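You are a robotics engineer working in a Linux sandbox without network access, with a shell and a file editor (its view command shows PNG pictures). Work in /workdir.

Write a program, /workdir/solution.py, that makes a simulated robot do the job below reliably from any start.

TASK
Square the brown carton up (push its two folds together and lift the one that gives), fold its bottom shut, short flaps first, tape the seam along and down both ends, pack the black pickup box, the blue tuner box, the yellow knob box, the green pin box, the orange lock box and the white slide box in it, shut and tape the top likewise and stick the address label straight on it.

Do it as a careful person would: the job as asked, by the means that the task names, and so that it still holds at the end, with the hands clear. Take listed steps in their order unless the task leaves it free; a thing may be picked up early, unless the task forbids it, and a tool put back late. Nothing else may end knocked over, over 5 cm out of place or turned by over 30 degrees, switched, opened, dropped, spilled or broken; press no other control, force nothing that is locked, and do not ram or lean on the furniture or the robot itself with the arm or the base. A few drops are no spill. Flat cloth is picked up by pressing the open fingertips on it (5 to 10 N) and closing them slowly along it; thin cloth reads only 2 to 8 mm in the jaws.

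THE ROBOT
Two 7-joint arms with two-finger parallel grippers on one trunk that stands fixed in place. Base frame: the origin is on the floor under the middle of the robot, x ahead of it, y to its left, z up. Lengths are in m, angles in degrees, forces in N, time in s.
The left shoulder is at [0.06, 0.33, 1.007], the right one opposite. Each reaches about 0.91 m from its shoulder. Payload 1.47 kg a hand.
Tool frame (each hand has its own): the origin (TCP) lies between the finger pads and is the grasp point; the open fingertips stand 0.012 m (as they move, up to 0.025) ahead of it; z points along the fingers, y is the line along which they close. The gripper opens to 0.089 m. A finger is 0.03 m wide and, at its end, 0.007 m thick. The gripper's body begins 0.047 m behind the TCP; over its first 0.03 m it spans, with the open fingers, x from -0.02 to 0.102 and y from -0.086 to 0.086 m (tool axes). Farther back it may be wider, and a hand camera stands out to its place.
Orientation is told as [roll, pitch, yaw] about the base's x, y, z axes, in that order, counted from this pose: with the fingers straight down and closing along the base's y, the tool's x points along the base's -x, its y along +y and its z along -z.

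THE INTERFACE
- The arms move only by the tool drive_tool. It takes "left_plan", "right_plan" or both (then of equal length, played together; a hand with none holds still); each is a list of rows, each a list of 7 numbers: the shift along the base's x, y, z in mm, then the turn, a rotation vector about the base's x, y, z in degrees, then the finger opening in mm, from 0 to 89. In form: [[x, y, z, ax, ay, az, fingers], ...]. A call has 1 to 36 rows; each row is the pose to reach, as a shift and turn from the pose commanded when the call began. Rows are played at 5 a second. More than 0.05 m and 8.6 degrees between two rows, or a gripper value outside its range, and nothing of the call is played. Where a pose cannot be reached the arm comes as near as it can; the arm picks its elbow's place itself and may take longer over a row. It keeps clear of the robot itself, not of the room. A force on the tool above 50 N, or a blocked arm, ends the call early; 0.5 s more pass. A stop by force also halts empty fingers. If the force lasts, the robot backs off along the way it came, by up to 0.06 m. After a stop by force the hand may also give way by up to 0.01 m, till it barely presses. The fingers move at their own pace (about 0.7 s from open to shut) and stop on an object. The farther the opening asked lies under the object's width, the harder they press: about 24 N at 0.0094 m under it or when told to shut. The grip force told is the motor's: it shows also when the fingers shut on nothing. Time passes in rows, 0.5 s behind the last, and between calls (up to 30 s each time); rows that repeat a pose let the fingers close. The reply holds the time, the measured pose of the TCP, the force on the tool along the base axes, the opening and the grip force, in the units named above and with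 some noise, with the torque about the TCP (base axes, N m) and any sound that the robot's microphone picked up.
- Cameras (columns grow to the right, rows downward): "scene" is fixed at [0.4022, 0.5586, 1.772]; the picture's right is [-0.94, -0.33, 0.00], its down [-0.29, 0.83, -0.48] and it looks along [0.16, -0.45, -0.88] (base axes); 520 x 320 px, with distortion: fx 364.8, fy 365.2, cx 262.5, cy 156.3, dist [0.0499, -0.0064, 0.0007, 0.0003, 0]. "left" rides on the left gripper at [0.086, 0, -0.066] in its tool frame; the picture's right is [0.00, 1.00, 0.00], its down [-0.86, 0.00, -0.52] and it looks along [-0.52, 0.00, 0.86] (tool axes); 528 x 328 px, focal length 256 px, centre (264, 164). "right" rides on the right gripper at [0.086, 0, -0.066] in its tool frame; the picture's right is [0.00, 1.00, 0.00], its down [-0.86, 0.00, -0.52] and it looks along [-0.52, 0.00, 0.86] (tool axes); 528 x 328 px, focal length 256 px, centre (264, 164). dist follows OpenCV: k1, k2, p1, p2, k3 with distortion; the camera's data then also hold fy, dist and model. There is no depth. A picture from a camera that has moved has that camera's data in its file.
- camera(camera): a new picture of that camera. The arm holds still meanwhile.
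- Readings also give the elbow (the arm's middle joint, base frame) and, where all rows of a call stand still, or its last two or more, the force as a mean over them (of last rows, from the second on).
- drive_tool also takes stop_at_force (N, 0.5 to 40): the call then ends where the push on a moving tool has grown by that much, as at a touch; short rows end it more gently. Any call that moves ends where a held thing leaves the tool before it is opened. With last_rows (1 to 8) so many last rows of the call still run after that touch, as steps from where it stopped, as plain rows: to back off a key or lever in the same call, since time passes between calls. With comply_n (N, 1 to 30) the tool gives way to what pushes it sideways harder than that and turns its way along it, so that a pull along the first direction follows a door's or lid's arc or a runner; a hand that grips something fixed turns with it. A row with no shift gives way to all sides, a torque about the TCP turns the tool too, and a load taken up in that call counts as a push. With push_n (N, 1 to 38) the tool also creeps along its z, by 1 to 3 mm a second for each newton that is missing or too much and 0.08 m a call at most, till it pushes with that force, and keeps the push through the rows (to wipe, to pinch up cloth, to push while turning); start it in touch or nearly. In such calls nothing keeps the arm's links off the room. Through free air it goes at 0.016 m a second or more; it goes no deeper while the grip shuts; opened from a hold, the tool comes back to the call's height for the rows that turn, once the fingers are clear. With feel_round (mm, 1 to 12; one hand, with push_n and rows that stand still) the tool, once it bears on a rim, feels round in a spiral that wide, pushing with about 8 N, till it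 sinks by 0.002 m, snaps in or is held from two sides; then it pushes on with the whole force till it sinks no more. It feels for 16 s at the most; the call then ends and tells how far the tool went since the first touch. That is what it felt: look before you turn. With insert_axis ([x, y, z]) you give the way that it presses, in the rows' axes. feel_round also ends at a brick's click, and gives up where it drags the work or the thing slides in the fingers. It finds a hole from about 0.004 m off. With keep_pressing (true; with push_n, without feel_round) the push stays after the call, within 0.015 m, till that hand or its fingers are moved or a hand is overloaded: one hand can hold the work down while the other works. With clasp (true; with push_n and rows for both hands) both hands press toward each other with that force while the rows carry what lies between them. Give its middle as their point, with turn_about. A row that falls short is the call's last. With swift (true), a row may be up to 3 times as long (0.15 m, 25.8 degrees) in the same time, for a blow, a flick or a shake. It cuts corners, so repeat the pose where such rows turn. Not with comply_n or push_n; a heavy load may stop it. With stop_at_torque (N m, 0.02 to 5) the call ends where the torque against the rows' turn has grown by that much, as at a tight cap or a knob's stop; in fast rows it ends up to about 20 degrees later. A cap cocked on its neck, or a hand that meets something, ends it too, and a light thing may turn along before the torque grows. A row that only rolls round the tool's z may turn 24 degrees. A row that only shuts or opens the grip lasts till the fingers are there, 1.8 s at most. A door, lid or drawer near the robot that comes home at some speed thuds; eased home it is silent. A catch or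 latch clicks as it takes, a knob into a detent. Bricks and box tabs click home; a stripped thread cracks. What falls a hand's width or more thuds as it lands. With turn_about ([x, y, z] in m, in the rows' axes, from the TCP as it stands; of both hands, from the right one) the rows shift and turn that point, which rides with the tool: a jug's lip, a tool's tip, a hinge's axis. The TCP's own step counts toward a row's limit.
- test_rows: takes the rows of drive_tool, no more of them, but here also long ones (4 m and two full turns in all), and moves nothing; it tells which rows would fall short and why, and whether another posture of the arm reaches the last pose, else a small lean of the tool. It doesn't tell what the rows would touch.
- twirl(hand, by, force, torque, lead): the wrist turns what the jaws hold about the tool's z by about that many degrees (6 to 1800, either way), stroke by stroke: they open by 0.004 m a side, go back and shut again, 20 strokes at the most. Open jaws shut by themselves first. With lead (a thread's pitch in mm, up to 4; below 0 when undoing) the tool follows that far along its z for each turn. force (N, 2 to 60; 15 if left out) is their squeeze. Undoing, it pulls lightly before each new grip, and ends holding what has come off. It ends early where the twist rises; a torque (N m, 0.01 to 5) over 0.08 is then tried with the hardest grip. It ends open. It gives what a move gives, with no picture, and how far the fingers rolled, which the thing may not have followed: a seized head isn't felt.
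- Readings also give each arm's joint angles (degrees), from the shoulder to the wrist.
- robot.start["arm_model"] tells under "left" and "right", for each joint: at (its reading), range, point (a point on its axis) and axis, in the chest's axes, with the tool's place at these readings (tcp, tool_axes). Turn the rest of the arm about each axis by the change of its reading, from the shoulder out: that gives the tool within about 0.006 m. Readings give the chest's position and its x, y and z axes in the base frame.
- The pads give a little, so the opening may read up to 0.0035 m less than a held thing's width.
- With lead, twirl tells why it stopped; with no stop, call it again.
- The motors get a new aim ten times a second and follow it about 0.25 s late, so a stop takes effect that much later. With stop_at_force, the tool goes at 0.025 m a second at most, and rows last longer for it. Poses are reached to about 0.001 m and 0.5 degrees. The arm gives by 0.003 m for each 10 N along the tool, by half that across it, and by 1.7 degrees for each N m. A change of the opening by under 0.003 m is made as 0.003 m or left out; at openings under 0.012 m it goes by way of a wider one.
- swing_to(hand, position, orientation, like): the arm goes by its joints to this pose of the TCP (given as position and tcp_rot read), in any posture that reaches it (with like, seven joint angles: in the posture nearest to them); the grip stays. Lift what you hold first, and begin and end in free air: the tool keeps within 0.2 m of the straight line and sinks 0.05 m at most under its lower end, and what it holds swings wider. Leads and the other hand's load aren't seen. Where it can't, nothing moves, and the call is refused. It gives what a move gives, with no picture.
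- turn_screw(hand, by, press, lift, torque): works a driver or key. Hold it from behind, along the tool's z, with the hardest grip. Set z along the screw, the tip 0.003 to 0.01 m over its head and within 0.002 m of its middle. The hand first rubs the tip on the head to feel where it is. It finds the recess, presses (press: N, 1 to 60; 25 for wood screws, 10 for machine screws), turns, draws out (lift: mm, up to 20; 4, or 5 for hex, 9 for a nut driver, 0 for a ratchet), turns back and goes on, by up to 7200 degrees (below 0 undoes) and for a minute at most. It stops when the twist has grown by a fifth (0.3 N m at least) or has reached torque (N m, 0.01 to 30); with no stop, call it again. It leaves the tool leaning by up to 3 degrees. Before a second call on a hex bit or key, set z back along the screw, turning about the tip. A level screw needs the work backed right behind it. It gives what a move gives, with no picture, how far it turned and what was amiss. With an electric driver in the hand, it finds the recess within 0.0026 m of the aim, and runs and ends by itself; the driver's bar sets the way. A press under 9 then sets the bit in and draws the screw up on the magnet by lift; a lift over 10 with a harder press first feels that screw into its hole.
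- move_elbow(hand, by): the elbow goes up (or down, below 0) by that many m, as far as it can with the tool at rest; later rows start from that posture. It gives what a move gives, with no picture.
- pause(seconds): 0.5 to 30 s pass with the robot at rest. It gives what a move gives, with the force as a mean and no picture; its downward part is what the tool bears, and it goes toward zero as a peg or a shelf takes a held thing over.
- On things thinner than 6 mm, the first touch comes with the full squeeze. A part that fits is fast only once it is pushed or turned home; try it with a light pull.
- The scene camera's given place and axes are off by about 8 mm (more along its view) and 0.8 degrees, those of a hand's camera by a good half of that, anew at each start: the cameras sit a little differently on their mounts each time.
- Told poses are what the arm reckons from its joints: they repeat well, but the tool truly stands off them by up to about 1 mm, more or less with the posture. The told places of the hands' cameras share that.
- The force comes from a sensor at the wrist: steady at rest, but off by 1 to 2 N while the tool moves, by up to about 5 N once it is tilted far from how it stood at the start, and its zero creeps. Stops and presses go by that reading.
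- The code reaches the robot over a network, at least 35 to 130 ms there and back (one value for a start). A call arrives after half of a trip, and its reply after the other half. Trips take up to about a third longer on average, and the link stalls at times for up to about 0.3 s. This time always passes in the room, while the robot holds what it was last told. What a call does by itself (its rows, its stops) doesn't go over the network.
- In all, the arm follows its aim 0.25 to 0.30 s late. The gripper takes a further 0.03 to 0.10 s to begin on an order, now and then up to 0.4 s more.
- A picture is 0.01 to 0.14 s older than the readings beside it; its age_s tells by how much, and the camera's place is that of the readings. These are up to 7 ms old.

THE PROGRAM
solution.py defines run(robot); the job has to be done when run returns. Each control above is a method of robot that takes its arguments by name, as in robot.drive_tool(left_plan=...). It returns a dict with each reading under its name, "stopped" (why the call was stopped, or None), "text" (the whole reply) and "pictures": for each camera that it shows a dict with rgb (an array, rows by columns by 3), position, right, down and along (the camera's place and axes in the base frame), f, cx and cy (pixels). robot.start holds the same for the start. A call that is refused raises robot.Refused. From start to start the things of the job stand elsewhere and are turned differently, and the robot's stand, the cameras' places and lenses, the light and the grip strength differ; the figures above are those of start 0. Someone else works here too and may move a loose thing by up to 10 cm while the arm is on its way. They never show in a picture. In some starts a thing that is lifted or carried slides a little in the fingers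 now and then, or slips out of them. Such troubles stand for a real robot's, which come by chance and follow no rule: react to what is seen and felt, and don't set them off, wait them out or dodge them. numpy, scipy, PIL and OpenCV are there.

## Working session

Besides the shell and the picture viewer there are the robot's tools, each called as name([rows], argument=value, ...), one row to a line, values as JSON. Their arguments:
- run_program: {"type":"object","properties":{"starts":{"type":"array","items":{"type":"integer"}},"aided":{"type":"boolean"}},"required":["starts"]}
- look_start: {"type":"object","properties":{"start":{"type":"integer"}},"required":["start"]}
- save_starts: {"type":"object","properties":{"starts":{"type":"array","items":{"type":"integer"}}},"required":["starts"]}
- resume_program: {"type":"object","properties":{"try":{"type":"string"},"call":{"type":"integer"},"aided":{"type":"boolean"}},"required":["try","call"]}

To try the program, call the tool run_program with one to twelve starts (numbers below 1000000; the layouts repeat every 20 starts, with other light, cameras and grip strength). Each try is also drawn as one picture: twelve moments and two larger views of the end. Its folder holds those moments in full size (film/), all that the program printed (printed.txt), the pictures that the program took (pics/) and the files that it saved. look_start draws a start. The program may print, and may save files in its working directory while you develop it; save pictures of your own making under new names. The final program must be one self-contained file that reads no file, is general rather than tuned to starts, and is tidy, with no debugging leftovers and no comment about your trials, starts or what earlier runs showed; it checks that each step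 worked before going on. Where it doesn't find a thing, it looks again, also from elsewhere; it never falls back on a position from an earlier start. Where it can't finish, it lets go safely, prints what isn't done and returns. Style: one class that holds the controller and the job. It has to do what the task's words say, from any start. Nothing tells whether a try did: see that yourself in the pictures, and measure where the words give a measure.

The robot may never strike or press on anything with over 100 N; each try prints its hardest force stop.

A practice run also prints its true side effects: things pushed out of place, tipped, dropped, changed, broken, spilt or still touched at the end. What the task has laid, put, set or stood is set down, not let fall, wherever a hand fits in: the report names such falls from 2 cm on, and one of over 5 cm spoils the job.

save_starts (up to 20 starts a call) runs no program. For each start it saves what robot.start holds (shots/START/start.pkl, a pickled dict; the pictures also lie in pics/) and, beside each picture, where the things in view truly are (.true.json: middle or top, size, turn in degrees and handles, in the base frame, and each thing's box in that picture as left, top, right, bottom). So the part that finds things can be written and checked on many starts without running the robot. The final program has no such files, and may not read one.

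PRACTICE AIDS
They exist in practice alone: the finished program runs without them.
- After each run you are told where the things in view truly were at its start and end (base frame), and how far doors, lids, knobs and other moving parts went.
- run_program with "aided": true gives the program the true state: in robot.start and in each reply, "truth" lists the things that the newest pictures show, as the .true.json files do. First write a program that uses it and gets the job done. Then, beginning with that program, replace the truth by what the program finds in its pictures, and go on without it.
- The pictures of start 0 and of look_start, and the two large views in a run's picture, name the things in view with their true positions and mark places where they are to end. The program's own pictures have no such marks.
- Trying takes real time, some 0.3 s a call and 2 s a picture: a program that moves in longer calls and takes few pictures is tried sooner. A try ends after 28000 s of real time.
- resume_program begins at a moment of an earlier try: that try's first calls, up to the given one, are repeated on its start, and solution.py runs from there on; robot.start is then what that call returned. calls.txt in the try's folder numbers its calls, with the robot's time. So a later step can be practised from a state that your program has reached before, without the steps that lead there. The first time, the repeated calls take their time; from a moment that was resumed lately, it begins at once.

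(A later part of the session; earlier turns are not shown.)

```bash
cd /workdir; sed -n 1,430p job.py
```

```text
from eyes import *

FOLD = HALF_LENGTH + HALF_WIDTH - CARD
# How the hands stand at the folds (offset along the fold, lean), and how high and slanted the right one holds its fold.
STANCES = {'left': [(-0.01, lean) for lean in (0, 12, 24)], 'right': [(-0.01, 0)]}
HOLDS = [(0.0065, 8), (0.002, 1), (0.008, 8), (0.003, -6)]
# How the left hand takes the carton by a long flap: offset along it, slant, and the camera's side.
PINCHES = [(offset, slant, 1) for offset in (-0.045, -0.07) for slant in (30, 40, 20, 50)]
STRIP, LABEL_SPOT = 0.02, vec(0, -0.03, SHUT)

ROLLER, ROLLER_RADIUS = vec(0.140, -0.049, 0), 0.012
# Where the roller's axle passes the carton: beyond its ends, over its top, and at the tape's tails.
END, TOP, TAIL = OUTER[0] + ROLLER_RADIUS + 0.002, SHUT + ROLLER_RADIUS + 0.005, SHUT - 0.054
GUN_BALLS = [(-.13, -.019, 0, .018), (-.09, -.019, 0, .018), (.014, -.017, 0, .026), (.014, .031, 0, .026),
             (.062, -.017, 0, .026), (.062, .031, 0, .026), (.115, -.03, 0, .026)]
GUN_BLOCKS = {'handle': ((-0.08, -0.019, 0), 0, (0.068, 0.011, 0.017)), 'roll': ((0.038, 0.007, 0), None, (0.053, 0, 0.029)),
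              'nose': ((0.09, -0.035, 0), 0, (0.063, 0.027, 0.029))}
GUN_LOAD = [(*(GUN_HELD_AXES.T @ (ball[:3] - GUN_HELD_AT)), ball[3]) for ball in np.array(GUN_BALLS)]


class Job(Eyes):

    # ------------------------------------------------------------ the carton

    def __init__(self, robot):
        super().__init__(robot)
        self.cameras = self.gun_place = self.seat = None
        self.doubted = np.zeros(3)
        self.turning, self.fallen = [], set()

    def steps(self):
        def shut(end):
            return [(f'fold the short {end} flaps', self.fold_short_flaps), (f'fold the long {end} flaps', self.fold_long_flaps),
                    (f'tape the {end} from one end', self.tape_right_end), (f'tape the {end} to the other end', self.tape_left_end),
                    ('put the tape gun back', self.put_gun_back)]

        return [('find the things', self.survey), ('square the carton up', self.square_up), ('stand it up', self.stand_up),
                *shut('bottom'), ('lay it on its side', self.lay_on_side), ('set it upright', self.set_upright),
                ('spread its flaps', self.spread_flaps), *[(f'pack the {name} box', functools.partial(self.pack, name)) for name in BOXES],
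                *shut('top'), ('stick the label on', self.stick_label), ('smooth the label', self.smooth_label)]

    def run(self, first=0):
        steps = self.steps()
        for k, (what, step) in list(enumerate(steps))[first:]:
            if not self.insist(what, step):
                print('Not done:', ', '.join(what for what, _ in steps[k:]))
                break
        self.insist('clear the hands', self.finish)

    def insist(self, what, step):
        """Does the step, and after a mishap begins it again with a new look. Tells whether it got done."""
        for attempt in range(4):
            try:
                if attempt:
                    self.recover()
                step()
                return True
            except (RuntimeError, self.robot.Refused) as mishap:
                print(f'Could not {what}: {mishap}')
        return False

    def confirm(self, name, place, seen):
        """Stops the step if a thing isn't seen at its place, unless a new look has just found it there again."""
        if not seen and np.linalg.norm(place - self.doubted) > 0.005:
            self.doubted = place
            raise RuntimeError(f'{name} is not where it was')

    def recover(self):
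        self.free_hands()
        if 'carton' in self.blocks:
            self.see_carton()

    def free_hands(self):
        """Sets down what the hands carry, except a tool or label, and takes them off the work."""
        for hand in HANDS:
            self.resync(hand)
        self.still_held()
        carrying = [hand for hand in self.busy if not self.load[hand]]
        if carrying:
            self.play({hand: [shifted(self.aim[hand], -0.2 * Z)] for hand in carrying}, step=0.006, stop_at_force=4, loose=True)
            self.let_go(*carrying)
        for hand in HANDS:
            if self.aim[hand][0][2] < TABLE + 0.3:
                self.go(hand, backed(self.aim[hand], 0.03), shifted(backed(self.aim[hand], 0.03), 0.07 * Z), step=0.015, loose=True)

    def finish(self):
        self.free_hands()
        self.put_gun_back()
        self.park(*HANDS)

    def survey(self):
        """Finds the things of the job, and chooses the place to work on the carton."""
        def found(name, find, target, reach):
            first = find(pictures, target, reach)
            return self.search(name, lambda others, _: find(others, target, reach), target) if first is None else first

        self.blocks = {'bench': (vec(0.9, 0, TABLE), 0, vec(0.65, 1.0, 0.25))}
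        pictures = self.calibrate(self.survey_pictures())
        del self.blocks['bench']
        self.set_label(found('the label', self.find_label, vec(0.7, -0.05, TABLE), (0.22, 0.3)))
        label = self.label
        self.blocks['leaflet'] = at_height(label + vec(0.16, 0.24, 0), TABLE + 0.1), 0, vec(0.06, 0.13, 0.125)
        self.blocks['clutter'] = at_height(label + 0.35 * X, TABLE + 0.05), 0, vec(0.3, 0.7, 0.05)
        self.set_gun(found('the tape gun', self.find_gun, at_height(label + vec(-0.13, -0.4, 0), TABLE), (0.3, 0.35)))
        self.set_carton(found('the carton', lambda others, target, reach: self.find_carton(others, [vec(*target[:2], -72, 2, 0, 0, 0, 0, 1, 0)], reach),
                              at_height(label + vec(-0.18, -0.17, 0), TABLE), 0.12))
        for name in BOXES:
            self.blocks[name] = found(f'the {name} box', functools.partial(self.find_box, name), at_height(label + vec(-0.17, 0.17, 0), TABLE), (0.19, 0.33))
        footprints = [corners(centre[None], turn(Z, heading)[None], half[None])
                      for centre, heading, half in (self.blocks[name] for name in (*BOXES, 'carton'))]
        self.bare_table = cv2.convexHull(np.float32(footprints).reshape(-1, 3)[:, :2].copy())
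        spot = at_height(label + vec(np.interp(label[0], [0.62, 0.82], [-0.17, -0.225]), -0.135, 0), 0)
        self.work_place = spot, np.interp(label[0], [0.62, 0.8], [-72, -57])

    def set_label(self, label):
        self.label, self.label_axes = label[0], turn(Z, label[1])
        self.blocks['feeder'] = at_height(self.label + 0.053 * self.label_axes[:, 0], TABLE + 0.041), label[1], vec(0.06, 0.06, 0.041)

    def set_carton(self, state):
        """Notes how the carton stands, and the room that it takes."""
        self.state, self.heading, self.shear, self.lying = state, state[2], state[3], state[8]
        self.along, self.across = level(self.heading), level(self.heading + 90)
        centres, axes, halves = carton_slabs(state[None])
        self.panels = centres[0], axes[0], halves
        self.middle, points = centres[0, :4].mean(0), corners(*self.panels)
        self.blocks['carton'] = bounding_block(points[[0, 1, 2, 3, 8, 9, 10, 11]], self.heading)
        self.blocks['flaps'] = bounding_block(points[4:8], self.heading)

    def changed(self, **changes):
        """The carton's state with those changes."""
        state = self.state.copy()
        for name, value in changes.items():
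            state[STATE[name]] = value[:2] if name == 'place' else value
        return state

    def see_carton(self, **changes):
        """Looks for the carton, expecting it as last seen but for the changes, or as before or after a turn."""
        def find(pictures, reach):
            self.watch_boxes(pictures)
            return self.find_carton(pictures, self.turning or [self.state], reach)

        self.set_carton(self.changed(**changes))
        self.set_carton(self.search('the carton', find, self.middle + 0.03 * Z * (not self.lying)))
        self.turning = []

    def see_box(self, name):
        place = self.blocks[name][0]
        self.blocks[name] = self.search(f'the {name} box', lambda pictures, reach: self.find_box(name, pictures, place, (reach, reach)), place)

    def best_hand(self, path, options, **touched):
        """The lowest cost at which one of the hands can play its path alone, and that hand."""
        return min((self.choose(path, {hand: options[hand]}, **touched)[0], hand) for hand in HANDS)

    def approach(self, path, options):
        """Brings the hands to the first poses of their paths at the carton, and makes sure that it is still there."""
        chosen = self.enter(path, options, carton=0, flaps=0)
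        self.confirm('the carton', self.middle, self.carton_is_there())
        return chosen

    def on_carton(self, along, across, up):
        return self.middle + along * self.along + across * self.across + up * Z

    def both(self, pose, values, **options):
        """Plays pose(hand, value) for the values with both hands."""
        return self.play({hand: [pose(hand, value) for value in values] for hand in HANDS}, **options)

    def fold_pose(self, hand, stance, hold, angle=2, squeeze=0.0, up=0.0):
        """Shut fingers against a fold of the lying carton while its walls stand at that angle."""
        (offset, lean), (height, slant) = stance, hold
        height, slant = np.interp(angle, [16, 45], [height, 0]), np.interp(angle, [16, 45], [slant, 0])
        u, a, low = self.along, self.across, TABLE - self.middle[2]
        tilt, lift = np.interp(angle, [35, 85], [2, 52]), np.interp(angle, [45, 85], [0, 0.012])
        if hand == 'left':
            axes = frame(sind(tilt) * u + cosd(tilt) * (sind(lean) * a - cosd(lean) * Z), u)
            corner = self.on_carton(squeeze - FOLD - 0.03 * cosd(tilt), offset, low + 0.0015 + lift + 0.007 * sind(lean))
        else:
            axes = frame(-sind(slant) * u - cosd(slant) * Z, -u)
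            rise = angle - math.degrees(math.asin((0.03 * (sind(tilt) - sind(2)) + lift) / 0.21))
            corner = self.on_carton(FOLD - 0.14 * (1 - cosd(rise)) - squeeze, offset,
                                    low + height - 0.08 * max(squeeze, 0) + 0.14 * (sind(rise) - sind(2)))
        tip = corner - SIDE[hand] * 0.015 * axes[:, 0]
        return tip + up * Z - axes[:, 2] * tip_lead(0), axes, 0

    def squaring_path(self, hand, stance):
        return ([self.fold_pose(hand, stance, HOLDS[0], 2, squeeze, up) for squeeze, up in ((-0.008, 0.06), (-0.008, 0))]
                + [self.fold_pose(hand, stance, HOLDS[0], angle) for angle in (35, 60, 85, 105, 70, 40)])

    def make_room(self):
        """Slides the flat carton, if need be, to where the fingers fit in beside both of its folds."""
        start = self.state
        others = [block for name, block in self.blocks.items() if name not in ('carton', 'flaps')]
        outline = np.array([(x, y, 0, 0) for x in np.linspace(-FOLD, FOLD, 24) for y in np.linspace(-OPEN, OPEN, 16)])
        fingers = np.array([(side * (FOLD + out), -0.01, 0.015, 0.02) for side in (1, -1) for out in (0.01, 0.025)])

        def room(shape, state):
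            placed = np.column_stack([at_height(state, TABLE + 0.01) + shape[:, :3] @ turn(Z, state[2]).T, shape[:, 3]])
            return min(block_gap(placed, block) for block in others)

        def cost(move):
            state = start + move
            return (shortfall(room(fingers, state), 0.02) + shortfall(room(outline, state), 0.012)
                    + np.hypot(*move[:2]) / 0.08 + abs(move[2]) / 40 + 0.8 * move.any())

        moves = [np.pad(vec(x / 100, y / 100, angle), (0, 7)) for x in range(-4, 5) for y in range(-4, 7) for angle in range(-20, 21, 5)]
        ways = []
        for move in sorted(moves, key=cost)[:20]:
            if ways and cost(move) + 0.9 > min(way[0] for way in ways):
                break
            self.set_carton(start + move)
            squaring = self.choose(self.squaring_path, STANCES, carton=0, flaps=0)[0]
            self.set_carton(self.half_open())
            ways.append((cost(move) + (squaring + self.choose(self.raising_path, {'left': PINCHES}, carton=0, flaps=0)[0]) / 3, move))
        self.set_carton(start)
        move = min(ways, key=lambda way: way[0])[1]
        print('   room', len(ways), round(min(c for c, _ in ways), 1), (move[:3] * [1000, 1000, 1]).round(), room(fingers, start).round(3))
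        if move.any():
            self.slide(at_height(start + move, self.middle[2]), move[2])

    def slide(self, to, angle):
        """Draws the flat carton over the table under the open fingertips."""
        def path(hand, option):
            press = touching(frame(-Z, option * self.across), self.on_carton(0.02, 0, 0.006), Z, 70)
            end = carried(press, self.middle, turn(Z, angle), to)
            return [shifted(press, 0.05 * Z), press, end, shifted(end, 0.05 * Z)]

        _, hand = self.best_hand(path, dict.fromkeys(HANDS, [1, -1]), carton=0, flaps=0)
        _, press, end, clear = path(hand, self.approach(path, {hand: [1, -1]})[hand])
        unloaded = self.force(hand)
        self.go(hand, shifted(press, 0.002 * Z), step=0.01)
        depth = self.press(hand, -Z, 9, unloaded, 0.0004)
        self.go(hand, shifted(end, (0.002 - depth) * Z), step=0.004, angle=1.5, rest=2)
        self.go(hand, clear, step=0.015)
        self.see_carton(place=to, heading=self.heading + angle)

    def half_open(self):
        """The state in which the flat carton comes to rest once its creases have been bent."""
        return self.changed(place=self.on_carton(-HALF_WIDTH * (1 - cosd(40)), 0, 0), shear=36)

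    def square_up(self):
        """Pushes the folds together, lifts the right one and bends the creases past square."""
        def move(stops, **options):
            self.both(lambda hand, stop: self.fold_pose(hand, stance, hold, *stop), stops, **options)

        self.see_carton()
        if self.shear > 22:
            return
        self.make_room()
        stance = self.approach(self.squaring_path, STANCES)['left']
        for hold in HOLDS:
            squeeze = self.prise(move)
            if squeeze:
                break
        else:
            raise RuntimeError('the carton does not open')
        self.turning = [self.state, self.half_open()]
        move([(angle, np.interp(angle, [16, 40, 85], [squeeze, 0.007, 0])) for angle in (18, 21, *range(25, 106, 5))])
        self.wait(6)
        move([(angle,) for angle in range(100, 34, -5)] + [(35, -0.01), (35, -0.01, 0.1)])
        self.set_carton(self.half_open())
        self.see_carton()
        if self.shear < 22:
            raise RuntimeError('the carton has fallen flat again')

    def prise(self, move):
        """Squeezes the flat carton and lifts one fold a little. Tells the squeeze if that has opened it, else lets go."""
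        def span():
            tips = [self.measured(hand)[0] + tip_lead(0) * self.measured(hand)[1][:, 2] for hand in HANDS]
            return np.linalg.norm(tips[1] - tips[0])

        move([(2, -0.008, 0.012), (2, -0.008, 0.002)], step=0.02, rest=1)
        unloaded, squeeze = self.force('right'), 0
        move([(2, 0)], step=0.003)
        while (push := (self.force('right') - unloaded) @ self.along) < 30 and squeeze < 0.04:
            squeeze += (34 - push) * 0.00055
            move([(2, squeeze)], step=0.004, rest=1)
        flat = span()
        move([(angle, squeeze) for angle in (4, 6, 8, 10, 12, 14, 16)], rest=1)
        print(f'   square squeeze {1000*squeeze:.0f} push {push:.0f} -> {(self.force("right") - unloaded) @ self.along:.0f} shrink {1000*(flat-span()):.1f}')
        if flat - span() > 0.0016 and (self.force('right') - unloaded) @ self.along > 12:
            return squeeze
        move([(angle, squeeze) for angle in (12, 8, 4, 2)] + [(2, -0.008, 0.002)], step=0.008)
        return None

    def pinch_upright(self, option, shear, to, heading):
        """Poses that pinch the carton's upper or far long flap and hold it upright with its middle at to."""
        offset, slant, camera = option
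        back, out = (Z, -self.across) if self.lying else (self.across, Z)
        axes = frame(sind(slant) * self.along - cosd(slant) * out, camera * self.along)
        depth = np.interp(abs(slant), [40, 50], [0.015, 0.003])
        pinch = self.on_carton(offset + HALF_WIDTH * cosd(shear), 0, 0) + HALF_WIDTH * sind(shear) * back + (OPEN - depth) * out, axes, 0
        poses = [shifted(backed(opened(pinch, 50), 0.07), 0.02 * Z), opened(pinch, 50), pinch]
        high = at_height(self.middle, TABLE + 0.135)
        for share in np.linspace(0, 1, 5):
            rotation = turn(Z, share * (heading - self.heading)) @ turn(self.along, -90 * share * self.lying)
            poses.append(carried(pinch, self.middle, rotation, high + share * (to - high)))
        return poses

    def half_side(self, angle):
        """From the middle of the carton at the work place to the middle of its far wall, when sheared to that angle."""
        return HALF_WIDTH * level(self.work_place[1] + angle)

    def sprung_shear(self):
        """Once it no longer bears its own weight, the lying carton springs open a little more."""
        return min(self.shear + 14 * self.lying, 90)

    def raising_path(self, hand, option):
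        (spot, heading), shear, sprung = self.work_place, self.shear - 3 * self.lying, self.half_side(self.sprung_shear())
        poses = self.pinch_upright(option, shear, at_height(spot, TABLE + OPEN + 0.02) + sprung - self.half_side(shear), heading)
        return poses + [shifted(poses[-1], self.half_side(135) - sprung)]

    def stand_up(self):
        """Stands the half-open carton on its top flaps, and bends its creases past square so that it stays square."""
        (spot, heading), sprung, side = self.work_place, self.sprung_shear(), self.half_side
        standing, u = self.changed(place=spot, heading=heading, shear=sprung, lying=False), level(heading)

        def right_path(hand, option):
            offset, tilt, camera = option
            axes = frame(-cosd(tilt) * Z - sind(tilt) * u, camera * u)
            pinch = at_height(spot + offset * u, TABLE + 2 * OPEN + 0.005), axes, 0
            return [backed(opened(shifted(pinch, -side(sprung)), 54), 0.07)] + [shifted(pinch, -side(angle)) for angle in (sprung, 135)]

        self.clear_place(standing)
        poses = self.raising_path('left', self.approach(self.raising_path, {'left': PINCHES})['left'])
        self.go('left', poses[1], step=0.02)
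        self.pinch('left')
        self.turning = [self.state, standing]
        self.go('left', *poses[3:-1], step=0.025, angle=6)
        self.set_carton(standing)
        options = [(offset, tilt, camera) for offset in (0.05, 0.06) for camera in (1, -1) for tilt in (20, 30, 10, 0)]
        option = self.enter(right_path, {'right': options}, carton=0, flaps=0)['right']
        self.go('right', opened(right_path('right', option)[1], 54), step=0.02)
        self.pinch('right')
        held = dict(self.aim)

        def pose(hand, angle):
            return shifted(held[hand], -SIDE[hand] * (side(angle) - side(sprung)))

        self.turning = [standing, self.changed(shear=88)]
        self.both(pose, np.linspace(sprung, 135, 19)[1:])
        self.wait(6)
        self.both(pose, np.linspace(135, 90, 10)[1:])
        self.both(lambda hand, down: shifted(pose(hand, 90), -down * Z), [0.012, 0.028], step=0.006, stop_at_force=4)
        self.let_go(*HANDS)
        self.see_carton(shear=88)
        if self.lying or abs(self.shear - 90) > 7:
            raise RuntimeError('the carton does not stand square')

    def pinch(self, hand):
        self.hold(hand, 0, 1.5, 7, 'the flap')

    def let_go(self, *hands):
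        self.release(30, *hands)
        self.play({hand: [backed(self.aim[hand], 0.07)] for hand in hands}, step=0.02, loose=True)

    def fold_short_flaps(self):
        """Folds both short flaps in at once, and far past flat, since they spring back."""
        def pose(hand, option, angle, up=0.0):
            tilt, lean, camera = option
            inward = -SIDE[hand] * self.along
            axes = frame(sind(tilt) * inward + sind(lean) * self.across - Z, camera * self.along)
            flap, normal = sind(angle) * inward + cosd(angle) * Z, sind(angle) * Z - cosd(angle) * inward
            point = self.on_carton(0, 0.001 * lean, SHORT_HINGE) - HALF_LENGTH * inward + np.interp(angle, [0, 90], [0.045, 0.036]) * flap
            return shifted(touching(axes, point + CARD / 2 * normal, normal), up * Z)

        def path(hand, option):
            return [pose(hand, option, -18, 0.06)] + [pose(hand, option, angle) for angle in (-15, 45, 100, 150)]

        chosen = self.approach(path, {'left': [(tilt, lean, camera) for tilt, lean in ((21, 0), (30, 0), (30, 12)) for camera in (1, -1)],
                                      'right': [(tilt, lean, 1) for tilt, lean in ((21, 0), (10, 0), (0, 0), (0, 12))]})
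        self.both(lambda hand, angle: pose(hand, chosen[hand], angle), range(-15, 151, 5)[::3])
        self.wait(10)
        self.both(lambda hand, angle: pose(hand, chosen[hand], angle), range(140, 59, -10))
        self.both(lambda hand, up: pose(hand, chosen[hand], 60, up), [0.08])
        self.see_carton(short=85)
        if min(self.state[4:6]) < 65:
            raise RuntimeError('a short flap has sprung back')

    def long_flap_pose(self, hand, option, angle, face, up=0.0):
        """Shut fingers against the outer (1) or inner (-1) face of a long flap; the left hand has the far one."""
        offset, tilt, camera = option
        inward = SIDE[hand] * self.across
        if hand == 'left':
            axes, lean, half = frame(sind(tilt) * self.along - cosd(tilt) * Z, camera * self.across), 0, 0.015
        else:
            axes, lean, half = frame(sind(tilt) * self.across - cosd(tilt) * Z, camera * self.along), -tilt, 0.007
        slope = angle if (angle - lean) * face > 0 else lean
        normal = face * (sind(slope) * Z - cosd(slope) * inward)
        edge = self.on_carton(offset, 0, LONG_HINGE) - HALF_WIDTH * inward + FLAP * (sind(angle) * inward + cosd(angle) * Z)
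        depth = 0.02 + half * abs(sind(slope - lean))
        return shifted(touching(axes, edge - depth * (sind(slope) * inward + cosd(slope) * Z) + CARD / 2 * normal, normal), up * Z)

    def bend_long_flaps(self, first, last, rest, hold):
        """Pushes both long flaps from the first angle to the last at once, and lets them back to about rest."""
        face = np.sign(last - first)

        def path(hand, option):
            return ([self.long_flap_pose(hand, option, first, face, 0.06)]
                    + [self.long_flap_pose(hand, option, angle, face) for angle in np.linspace(first, last, 4)])

        def pose(hand, angle, up=0.0):
            return self.long_flap_pose(hand, chosen[hand], angle, face, up)

        chosen = self.approach(path, {'left': [(-0.03, tilt, camera) for tilt in (30, 40, 20) for camera in (1, -1)],
                                      'right': [(-0.03, tilt, camera) for tilt in (35, 25) for camera in (1, -1)]})
        self.both(pose, np.linspace(first, last, 20), step=0.02)
        self.wait(hold)
        self.both(pose, np.linspace(last, rest, 8)[1:])
        self.both(lambda hand, up: pose(hand, rest, up), [0.07])
        self.see_carton(long=0.55 * last)

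    def fold_long_flaps(self):
        self.bend_long_flaps(min(self.state[6:8]) - 15, 96, 40, 3)
        if min(self.state[6:8]) < 25:
            raise RuntimeError('a long flap still stands up')

    def spread_flaps(self):
        self.bend_long_flaps(max(*self.state[6:8], 0) + 10, -85, -30, 8)
        if max(self.state[6:8]) > -25:
            raise RuntimeError('a long flap is still in the way')

    # ------------------------------------------------------------ the tape

    def press(self, hand, direction, force, unloaded, give):
        """Goes on along direction, by give per missing newton, until the hand pushes with that force. Tells how far."""
        gone, before = 0, math.inf
        for _ in range(12):
            missing = force + (self.force(hand) - unloaded) @ direction
            if abs(missing) < 0.17 * force:
                return gone
            yielding = 0.7 * before < missing < 0.5 * force and before > 0
```

```bash
cd /workdir; sed -n 431,860p job.py
```

```text
            by = np.clip(missing * give * (2.5 if yielding else 1), -0.005, 0.005)
            if abs(gone + by) > 0.035:
                break
            self.shift(hand, by * direction, rest=1)
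            gone, before = gone + by, missing
        raise RuntimeError('the hand finds nothing to press on')

    def gun_pose(self, roller, lean):
        """The right hand's pose with the roller there and the handle leaning toward the carton's left end."""
        nose, spindle = sind(lean) * self.along - cosd(lean) * Z, -self.across
        axes = np.column_stack([nose, np.cross(spindle, nose), spindle])
        return roller + axes @ (self.seat[0] - ROLLER), axes @ self.seat[1], 0

    def roller_poses(self, stops, lean):
        return [self.gun_pose(self.on_carton(along, 0, up), lean) for along, up in stops]

    def tape_right_end(self):
        """Rolls tape up the right end and onto the seam, while the left hand holds the long flaps down."""
        u = self.along

        def hold(option, up, opening=40):
            tilt, camera = option
            return touching(frame(sind(tilt) * u - cosd(tilt) * Z, camera * u), self.on_carton(-0.065, 0, SHUT + up), Z, opening)

        def path(hand, option):
            if hand == 'left':
                return [hold(option, 0.08, 60), *[hold(option, 0)] * 3, hold(option, 0.06)]
            return self.roller_poses([(END + 0.04, TAIL + 0.06), (END, TAIL), (END, TOP), (0.03, TOP), (0.04, TOP + 0.05)], 0)

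        self.take_gun()
        option = self.approach(path, {'left': [(tilt, camera) for camera in (1, -1) for tilt in (30, 40, 20)], 'right': [0]})['left']
        self.check_gun()
        self.go('left', hold(option, 0.05, 60), rest=2)
        bare = self.force('left')
        self.go('left', hold(option, -0.002), step=0.005)
        self.press('left', -Z, 11, bare, 0.0005)
        self.go('right', *self.roller_poses([(END + 0.02, TAIL)], 0), step=0.015, rest=2)
        unloaded = self.force('right')
        self.go('right', *self.roller_poses([(END, TAIL)], 0), step=0.006)
        depth = self.roll((END, TAIL), (END, SHUT - 0.005), 0, -u, 5.5, unloaded, self.press('right', -u, 5.5, unloaded, 0.0015))
        corner = [(END - depth, SHUT + 0.004), (OUTER[0] - 0.002, SHUT + 0.013), (OUTER[0] - 0.005, TOP + 0.003), (OUTER[0] - 0.007, TOP)]
        self.go('right', *self.roller_poses(corner, 0), step=0.003)
        self.roll(corner[-1], (0.03, TOP), 0, -Z, 8, unloaded, self.press('right', -Z, 8, unloaded, 0.0005))
        self.play({'left': path('left', option)[-1:], 'right': path('right', 0)[-1:]}, step=0.015)
        self.set_carton(self.changed(short=90, long=90))

    def tape_left_end(self):
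        """Rolls tape on along the seam and down the left end, while the left hand pins the carton to the table."""
        u, a = self.along, self.across

        def pin(option, up):
            along, *slant = option
            return touching(frame(slant[0] * u - slant[1] * a - Z, a), self.on_carton(along, 0.06, SHUT + up), Z)

        def path(hand, option):
            if hand == 'left':
                return [pin(option, 0.05), *[pin(option, 0)] * 5]
            return self.roller_poses([(0.045, TOP + 0.04), (0.045, TOP), (-END, TOP), (-END, TAIL), (-END - 0.02, TAIL), (-END - 0.02, TOP + 0.04)], option)

        pins = [(along, *slant) for along in (-0.06, -0.01) for slant in ((0.5, 0.7), (0.7, 0.5), (0.3, 0.7), (1, 0.3), (0.8, 0.9))]
        self.take_gun()
        chosen = self.approach(path, {'left': pins, 'right': [60, 55, 65]})
        lean = chosen['right']
        self.check_gun()
        self.play({'left': [pin(chosen['left'], 0.012)], 'right': self.roller_poses([(0.045, TOP + 0.012)], lean)}, step=0.015, rest=2)
        bare, unloaded = self.force('left'), self.force('right')
        self.play({'left': [pin(chosen['left'], -0.003)], 'right': self.roller_poses([(0.045, TOP - 0.005)], lean)}, step=0.004)
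        self.press('left', -Z, 15, bare, 0.0005)
        depth = self.roll((0.045, TOP), (-OUTER[0], TOP), lean, -Z, 6, unloaded, 0.005 + self.press('right', -Z, 6, unloaded, 0.0012))
        corner = [(-OUTER[0] - (END - OUTER[0] - 0.005) * sind(angle), SHUT + (TOP - SHUT - depth) * cosd(angle)) for angle in (30, 60, 90)]
        self.go('right', *self.roller_poses(corner + [(0.005 - END, SHUT - 0.008)], lean), step=0.004)
        self.roll((-END, SHUT - 0.008), (-END, TAIL), lean, u, 6, unloaded, 0.005 + self.press('right', u, 6, unloaded, 0.0008))
        self.go('right', path('right', lean)[-2], step=0.012)
        self.go('left', pin(chosen['left'], 0.05), step=0.015, loose=True)
        self.go('right', path('right', lean)[-1], step=0.012, loose=True)

    def roll(self, first, last, lean, direction, force, unloaded, depth):
        """Rolls from first to last (along, up), pressed in by depth, which is kept such that it gives the force."""
        for along, up in np.linspace(first, last, math.ceil(math.dist(first, last) / 0.026) + 1)[1:]:
            self.go('right', self.gun_pose(self.on_carton(along, 0, up) + depth * direction, lean), step=0.006, rest=1)
            push = (unloaded - self.force('right')) @ direction
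            print(f'[{1000*along:.0f},{1000*up:.0f} d{1000*depth:.0f} {push:.0f}N{"*" * ("heard: rip" in self.reply["text"])}]', end=' ')
            depth += self.press('right', direction, force, unloaded, 0.0007)
        return depth

    def set_gun(self, gun):
        """Notes where the tape gun lies, as centre and heading, and the room that it takes."""
        self.gun = gun
        for name, (centre, heading, half) in GUN_BLOCKS.items():
            self.blocks[name] = gun[0] + turn(Z, gun[1]) @ centre, heading if heading is None else gun[1], vec(*half)

    def gun_grasp(self, tilt):
        centre, heading = self.gun
        nose = level(heading)
        return centre + turn(Z, heading) @ vec(-0.052, -0.019, 0.001), frame(sind(tilt) * nose - cosd(tilt) * Z, nose), 45

    def check_gun(self):
        """Notes how the tape gun sits in the hand, and puts it back if it has slid too far to work with."""
        slide = self.find_gun_seat()
        if slide is None:
            raise RuntimeError('the tape gun is not seen in the hand')
        self.seat = [part[0] for part in gun_seats(slide[None])]
        if abs(slide[0]) > 0.012 or abs(slide[3]) > 8:
            self.free_hands()
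            self.put_gun_back()
            raise RuntimeError('the tape gun has slid in the fingers')

    def take_gun(self):
        if self.load['right']:
            return
        place = self.gun[0]
        self.set_gun(self.search('the tape gun', lambda pictures, reach: self.find_gun(pictures, place, (reach + 0.1,) * 2), place, ['right']))
        self.enter(lambda hand, _: [shifted(self.gun_grasp(42), 0.1 * Z), self.gun_grasp(42)], {'right': [0]}, **dict.fromkeys(GUN_BLOCKS, 0))
        gun = self.refind_gun()
        self.confirm('the tape gun', self.gun[0], gun)
        self.set_gun(gun or self.gun)
        self.go('right', self.gun_grasp(42), step=0.02)
        self.hold('right', 0, 19, 25, 'the handle')
        self.load['right'], self.seat, self.gun_place = GUN_LOAD, (GUN_HELD_AT, GUN_HELD_AXES), self.gun_place or self.gun
        self.shift('right', 0.15 * Z, step=0.015)
        for name in GUN_BLOCKS:
            del self.blocks[name]
        self.check_gun()

    def put_gun_back(self):
        if not self.load['right']:
            return
        centre, heading = self.gun_place
        down = centre + turn(Z, heading) @ self.seat[0], turn(Z, heading) @ self.seat[1], 0
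        self.enter(lambda hand, _: [shifted(down, 0.12 * Z), shifted(down, 0.02 * Z)], {'right': [0]}, clutter=0)
        self.go('right', shifted(down, 0.02 * Z), step=0.02)
        self.go('right', shifted(down, -0.01 * Z), step=0.004, stop_at_force=5)
        self.release(45, 'right')
        self.set_gun(self.gun_place)
        self.gun_place = None
        self.go('right', shifted(backed(self.aim['right'], 0.04), 0.08 * Z))
        self.see_carton()

    # ------------------------------------------------------------ turning the carton over

    def lay_on_side(self):
        """Clasps the carton's ends and lays it down with its shut bottom away from the robot."""
        if self.lying:
            return
        u, a, pivot, heading = self.along, self.across, self.on_carton(0, 0, 0.006), -90
        to = at_height(self.work_place[0] + 0.035 * level(heading + 90), TABLE + OUTER[1])

        def path(hand, option, gap=-0.006):
            swing, tilt, camera = option
            inward = -SIDE[hand] * u
            axes = frame(cosd(tilt) * (sind(swing) * a - cosd(swing) * Z) + sind(tilt) * inward, camera * inward)
            clasp = touching(axes, pivot - (OUTER[0] + gap) * inward, -inward, 50)
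            poses = [shifted(clasp, 0.03 * Z - 0.04 * inward), shifted(clasp, -0.012 * inward), clasp]
            for share in np.linspace(0, 1, 5):
                rotation = turn(Z, share * (heading - self.heading)) @ turn(u, -90 * share)
                poses.append(carried(clasp, pivot, rotation, at_height(pivot + share * (to - pivot), pivot[2] + 0.04)))
            down = carried(clasp, pivot, rotation, to)
            clear = shifted(down, 0.025 * SIDE[hand] * level(heading))
            return poses + [down, clear, shifted(clear, 0.1 * Z)]

        options = [(swing, *way) for way in ((30, -1), (20, -1), (45, -1), (60, 1), (70, 1)) for swing in (55, 70, 40, 85)]
        laid = self.changed(place=to - 0.006 * level(heading + 90), heading=heading, shear=90, short=0, long=0, lying=True, taped=True)
        self.clear_place(laid)
        chosen = self.approach(path, {'left': options, 'right': options})
        poses = {hand: path(hand, chosen[hand]) for hand in HANDS}
        self.turning = [self.state, laid]
        for first, last, step in ((1, 2, 0.02), (2, 3, 0.003), (3, 8, 0.015), (8, 9, 0.008), (9, 11, 0.015)):
            self.play({hand: poses[hand][first:last] for hand in HANDS}, step=step, angle=6)
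        self.set_carton(laid)
        self.see_carton()
        if not self.lying:
            raise RuntimeError('the carton has not turned over')

    def set_upright(self):
        """Takes the lying carton by its upper long flap and stands it on its bottom."""
        spot, heading = self.work_place
        for _ in range(11):
            if np.linalg.norm((spot - 0.005 * Y - SHOULDER['left'])[:2]) < 0.795:
                spot = spot - 0.005 * Y
        upright = self.changed(place=spot, heading=heading, lying=False)

        def path(hand, option):
            poses = self.pinch_upright(option, 90, at_height(spot, TABLE + SHUT + 0.05), heading)
            return poses + [shifted(poses[-1], -0.035 * Z)]

        ways = {'right': [(0, slant, camera) for slant in (0, -20, 20, -40) for camera in (1, -1)],
                'left': [(-0.02, slant, camera) for slant in (30, 45, 15) for camera in (1, -1)]}
        self.clear_place(upright)
        _, hand = self.best_hand(path, ways, carton=0, flaps=0)
        poses = path(hand, self.approach(path, {hand: ways[hand]})[hand])
        self.go(hand, poses[1], step=0.02)
        self.pinch(hand)
        self.turning = [self.state, upright]
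        self.go(hand, *poses[3:], step=0.025, angle=6)
        self.shift(hand, -0.03 * Z, step=0.005, stop_at_force=4)
        self.let_go(hand)
        self.set_carton(upright)
        self.see_carton()
        if self.lying:
            raise RuntimeError('the carton has fallen over')

    # ------------------------------------------------------------ packing

    def box_grasp(self, block, span, side, tilt, offset=0.0):
        """The pose that holds a box across one of its two level axes, with the camera on either side."""
        centre, heading, half = block
        camera = side * level(heading + 90 * (1 - span))
        axes, width = frame(sind(tilt) * camera - cosd(tilt) * Z, camera), 2000 * half[span]
        return centre + offset * camera + (half[2] - 0.014) * Z - axes[:, 2] * tip_lead(width), axes, width

    def carrying_path(self, block, grasp, margin, to, rotation, height):
        """Poses that take up a box, carry it at that height and set it down, turned, with its centre at to."""
        place, wide = carried(grasp, block[0], rotation, to), min(89, grasp[2] + margin)
        start, end = shifted(grasp, height * Z), shifted(place, (height + block[0][2] - to[2]) * Z)
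        return [opened(backed(grasp, 0.07), wide), opened(grasp, wide),
                *[between(start, end, share) for share in np.linspace(0, 1, 5)], place]

    def best_way(self, name, place, path, options, **touched):
        """The lowest cost at which a hand can take the box along the path to the place, and what carry needs for that."""
        cost, hand = self.best_hand(path, dict.fromkeys(HANDS, options), **touched, **{name: 0})
        return cost, (name, place, hand, path, options, touched)

    def packing_way(self, name, block):
        _, span, slot, floor, offset, tilt = BOXES[name]
        place = at_height(self.on_carton(*slot, 0), TABLE + floor + block[2][2]), self.heading + 90 * span, block[2]

        def path(hand, option):
            side, margin = option
            grasp = self.box_grasp(block, span, side, tilt, offset)
            return self.carrying_path(block, grasp, margin, place[0], turn(Z, self.heading + 90 - heading_of(grasp[1][:, 0])), 0.185)

        return self.best_way(name, place, path, [(side, margin) for margin in (20, 11) for side in (1, -1)], carton=2, flaps=2)

    def is_tipped(self, name):
        return self.blocks[name][2][2] != BOXES[name][0][2] / 2

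    def moving_way(self, name, keep_clear, later_cost):
        """The cheapest way to set a box, face up, on a free spot of the table away from the block keep_clear."""
        block, half, tipped = self.blocks[name], vec(*BOXES[name][0]) / 2, self.is_tipped(name)
        others = [other for key, other in self.blocks.items() if key != name] + [keep_clear]
        heading = block[1] + 90 * (block[2][0] != half[0])
        low, high = self.bare_table[:, 0].min(0), self.bare_table[:, 0].max(0)
        places = [(vec(x, y, TABLE + half[2]), heading + angle, half)
                  for x in np.arange(low[0], high[0], 0.025) for y in np.arange(low[1], high[1], 0.025)
                  if cv2.pointPolygonTest(self.bare_table, (x, y), True) > 0.025 for angle in (0, 45, -45, 90)]
        options = [(0, side, 62, 18) for side in (1, -1)] if tipped else [
            (span, side, tilt, margin) for tilt, margin in ((20, 18), (40, 18), (0, 12), (55, 12))
            for span in (1, 0) for side in (1, -1) if half[span] < 0.039]

        def merit(place):
            room = min(apart(place, other) for other in others)
            reach = max(np.linalg.norm((place[0] - SHOULDER[hand])[:2]) for hand in HANDS)
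            return min(room, 0.04) + min(apart(place, keep_clear), 0.11) / 3 - max(reach, 0.62) / 5 - (room < 0.006)

        best = math.inf, None
        for place in sorted(places, key=merit, reverse=True)[:90:3]:
            def path(hand, option, place=place):
                span, side, tilt, margin = option
                grasp = self.box_grasp(block, span, side, tilt)
                rotation = turn(Z, place[1] - heading) @ turn(grasp[1][:, 1], 90 * tipped * np.sign(np.cross(Z, grasp[1][:, 0]) @ grasp[1][:, 1]))
                return self.carrying_path(block, grasp, margin, place[0], rotation, 0.05)

            later = later_cost(place) if merit(place) > -0.5 else math.inf
            if later < 6:
                cost, way = self.best_way(name, place, path, options)
                best = min(best, (cost + later, way), key=lambda one: one[0])
                if best[0] < 5:
                    break
        return best

    def clear_place(self, state):
        """Moves away the boxes that lie where the carton is to go."""
        centres, axes, halves = carton_slabs(state[None])
        place = bounding_block(corners(centres[0], axes[0], halves), state[2])
        for name in self.boxes():
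            if apart(self.blocks[name], place) < 0.012:
                self.see_box(name)
                print('   clearing', name, apart(self.blocks[name], place))
                cost, way = self.moving_way(name, place, lambda _: 0)
                if way:
                    self.carry(*way)

    def pack(self, name):
        self.see_box(name)
        cost, way = (math.inf, None) if self.is_tipped(name) else self.packing_way(name, self.blocks[name])
        if cost > 6:
            moving_cost, moving = self.moving_way(name, self.blocks['carton'], lambda place: self.packing_way(name, place)[0])
            print(f'   {name}: direct {cost:.1f}, relay {moving_cost:.1f}', moving and moving[2])
            if moving_cost < cost:
                self.carry(*moving)
                cost, way = self.packing_way(name, self.blocks[name])
        if cost > 40:
            raise RuntimeError('no hand can take it there')
        self.carry(*way)
        del self.blocks[name]

    def carry(self, name, place, hand, path, options, touched):
        """Takes the box along the path, sets it down gently and makes sure that it is at its place."""
        poses = path(hand, self.enter(path, {hand: options}, **touched, **{name: 0})[hand])
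        self.confirm(f'the {name} box', self.blocks[name][0], self.box_is_at(name, self.pictures(hand), self.blocks[name], 0.007))
        width = poses[-1][2]
        self.go(hand, poses[1], step=0.02, stop_at_force=12)
        self.hold(hand, width - 10, width - 5, width + 3, 'the box')
        self.fallen.add(name)
        poses = [opened(pose, width - 10) for pose in poses]
        try:
            self.go(hand, *poses[2:-1], step=0.025)
            if not self.go(hand, shifted(poses[-1], 0.016 * Z), step=0.02, stop_at_force=8):
                self.go(hand, shifted(poses[-1], -0.008 * Z), step=0.003, stop_at_force=3)
        finally:
            self.blocks[name] = at_height(self.aim[hand][0], TABLE + place[2][2]), *place[1:]
        self.release(width + 7, hand)
        self.go(hand, opened(poses[-2], width + 7), step=0.02)
        self.blocks[name] = place
        if not self.box_is_at(name, self.pictures(hand), place, 0.012):
            print('   NOT AT ITS PLACE', name)
        self.fallen.discard(name)

    # ------------------------------------------------------------ the label

    def label_pinch(self, hinge, option):
        """The pose that pinches the strip of the label that hangs over the feeder's lip, up to the hinge."""
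        swing, offset, camera = option
        strip = turn(Y, 15)
        axes = strip @ frame(level(swing), camera * level(swing + 90))
        tip = hinge + strip @ vec(-0.0015 - 0.015 * abs(sind(swing)), offset, 0)
        return tip - tip_lead(0) * axes[:, 2], axes, 0

    def laying_path(self, hand, pinch, hinge, spot):
        """Poses that set the far edge of the label on the carton and unroll the rest of it about that edge."""
        toward = -SIDE[hand] * self.along
        rotation = turn(Z, heading_of(toward)) @ turn(Y, 35)
        edge = spot + 1.5 * STRIP * toward
        arc = [edge + 1.97 * STRIP * (sind(angle) * Z - cosd(angle) * toward) for angle in (50, 40, 30, 20, 11)]
        return [carried(pinch, hinge, rotation, point) for point in [arc[0] + 0.05 * Z] + arc]

    def take_label(self, hand, pinch):
        """Pinches the label a little above its plane and tries it with a light pull, until it leaves its backing."""
        for _ in range(60):
            nudge = vec(self.random.uniform(-0.001, 0.001), 0, self.random.uniform(0.0025, 0.0048))
            grasp = shifted(pinch, nudge)
            for _ in range(2):
                self.resync(hand)
                self.go(hand, opened(grasp, 24), step=0.01, rest=2)
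            unloaded = self.force(hand)
            self.grip(hand, 0)
            free = abs(self.force(hand) - unloaded)[2] < 1.5
            for by in (0.0015, 0.0025):
                if free:
                    self.shift(hand, -by * X, rest=2)
                    free = abs(self.force(hand) - unloaded)[0] < 1
            print(f'{(1000 * nudge[::2]).round(1)} w{self.width(hand):.1f}', end=' ')
            if free:
                return nudge
            self.go(hand, grasp)
            self.grip(hand, 24)
        raise RuntimeError('the label does not come off its backing')

    def fetch_label(self):
        """Takes the label off the feeder. Tells the hand, and its pose when the hinge was on the feeder."""
        def path(hand, option):
            pinch = self.label_pinch(self.label - STRIP / 2 * X, option)
            return [opened(backed(pinch, 0.05), 24), opened(pinch, 24), shifted(pinch, vec(-0.03, 0, 0.08))]

        place = self.label
        self.set_label(self.search('the label', lambda pictures, reach: self.find_label(pictures, place, (reach, reach)), place))
        options = [(swing, offset, camera) for swing, offset in ((0, 0), (0, 0.015), (-15, 0.015), (-30, 0.02), (15, -0.015)) for camera in (1, -1)]
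        _, hand = self.best_hand(path, dict.fromkeys(HANDS, options), feeder=0)
        pinch = self.label_pinch(self.label - STRIP / 2 * X, self.enter(path, {hand: options}, feeder=0)[hand])
        pinch = shifted(pinch, self.take_label(hand, pinch) * X)
        self.busy[hand] = 0.1
        self.shift(hand, vec(-0.02, 0, 0.02), step=0.005)
        self.shift(hand, vec(-0.01, 0, 0.06), step=0.015)
        return hand, pinch

    def lay_label(self, hand, pinch):
        """Lays the label on the carton, and pins it there with the other hand while the fingers come off its glue."""
        other, toward, spot = HANDS[hand == 'left'], -SIDE[hand] * self.along, self.on_carton(*LABEL_SPOT)
        poses = self.laying_path(hand, pinch, self.label - STRIP / 2 * X, spot)

        def pin(option, up):
            tilt, camera = option
            axes = frame(-sind(tilt) * toward - cosd(tilt) * Z, camera * self.across)
            return touching(axes, spot + (0.018 - 0.007 * cosd(tilt) + 0.3 * up) * toward + up * Z, Z)

        def path(which, option):
            return poses if which == hand else [pin(option, 0.07)] * 5 + [pin(option, 0)]

        option = self.enter(path, {hand: [0], other: [(tilt, camera) for tilt in (40, 50) for camera in (1, -1)]}, carton=0, flaps=0)[other]
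        self.go(hand, poses[1], step=0.01)
        self.go(hand, *poses[2:], step=0.004, rest=1)
        self.go(other, pin(option, 0.012), step=0.015, rest=2)
        unloaded = self.force(other)
        self.go(other, pin(option, 0), step=0.003)
        self.press(other, -Z, 8, unloaded, 0.0005)
        self.wait(2)
        self.release(8, hand)
        self.go(hand, backed(self.aim[hand], 0.028), step=0.003)
        self.go(hand, backed(self.aim[hand], 0.06))
        self.go(other, pin(option, 0.07), step=0.015)

    def stick_label(self):
        self.lay_label(*self.fetch_label())
        self.see_carton()

    def smooth_label(self):
        """Presses the label down all over with upright fingertips."""
        def dab(option, along, across, up):
            tilt, camera = option
            axes = frame(sind(tilt) * self.along - cosd(tilt) * Z, camera * self.across)
            return touching(axes, self.on_carton(*vec(along, across, up) + LABEL_SPOT), Z)

        def path(hand, option):
            return [dab(option, 0, 0, 0.05), dab(option, -0.022, 0.02, 0), dab(option, 0.022, -0.02, 0)]

        options = [(tilt, camera) for tilt in (0, 8, -8) for camera in (1, -1)]
        _, hand = self.best_hand(path, dict.fromkeys(HANDS, options), carton=0, flaps=0)
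        option = self.enter(path, {hand: options}, carton=0, flaps=0)[hand]
        unloaded = self.force(hand)
        for along in (0, 0.011, -0.011, 0.022, -0.022):
            for across in (0.02, -0.02):
                self.go(hand, dab(option, along, across, 0.025), step=0.015)
                self.go(hand, dab(option, along, across, -0.002), step=0.005)
                self.press(hand, -Z, 8, unloaded, 0.0004)
                self.wait(1)
                self.shift(hand, 0.028 * Z, step=0.015)
```

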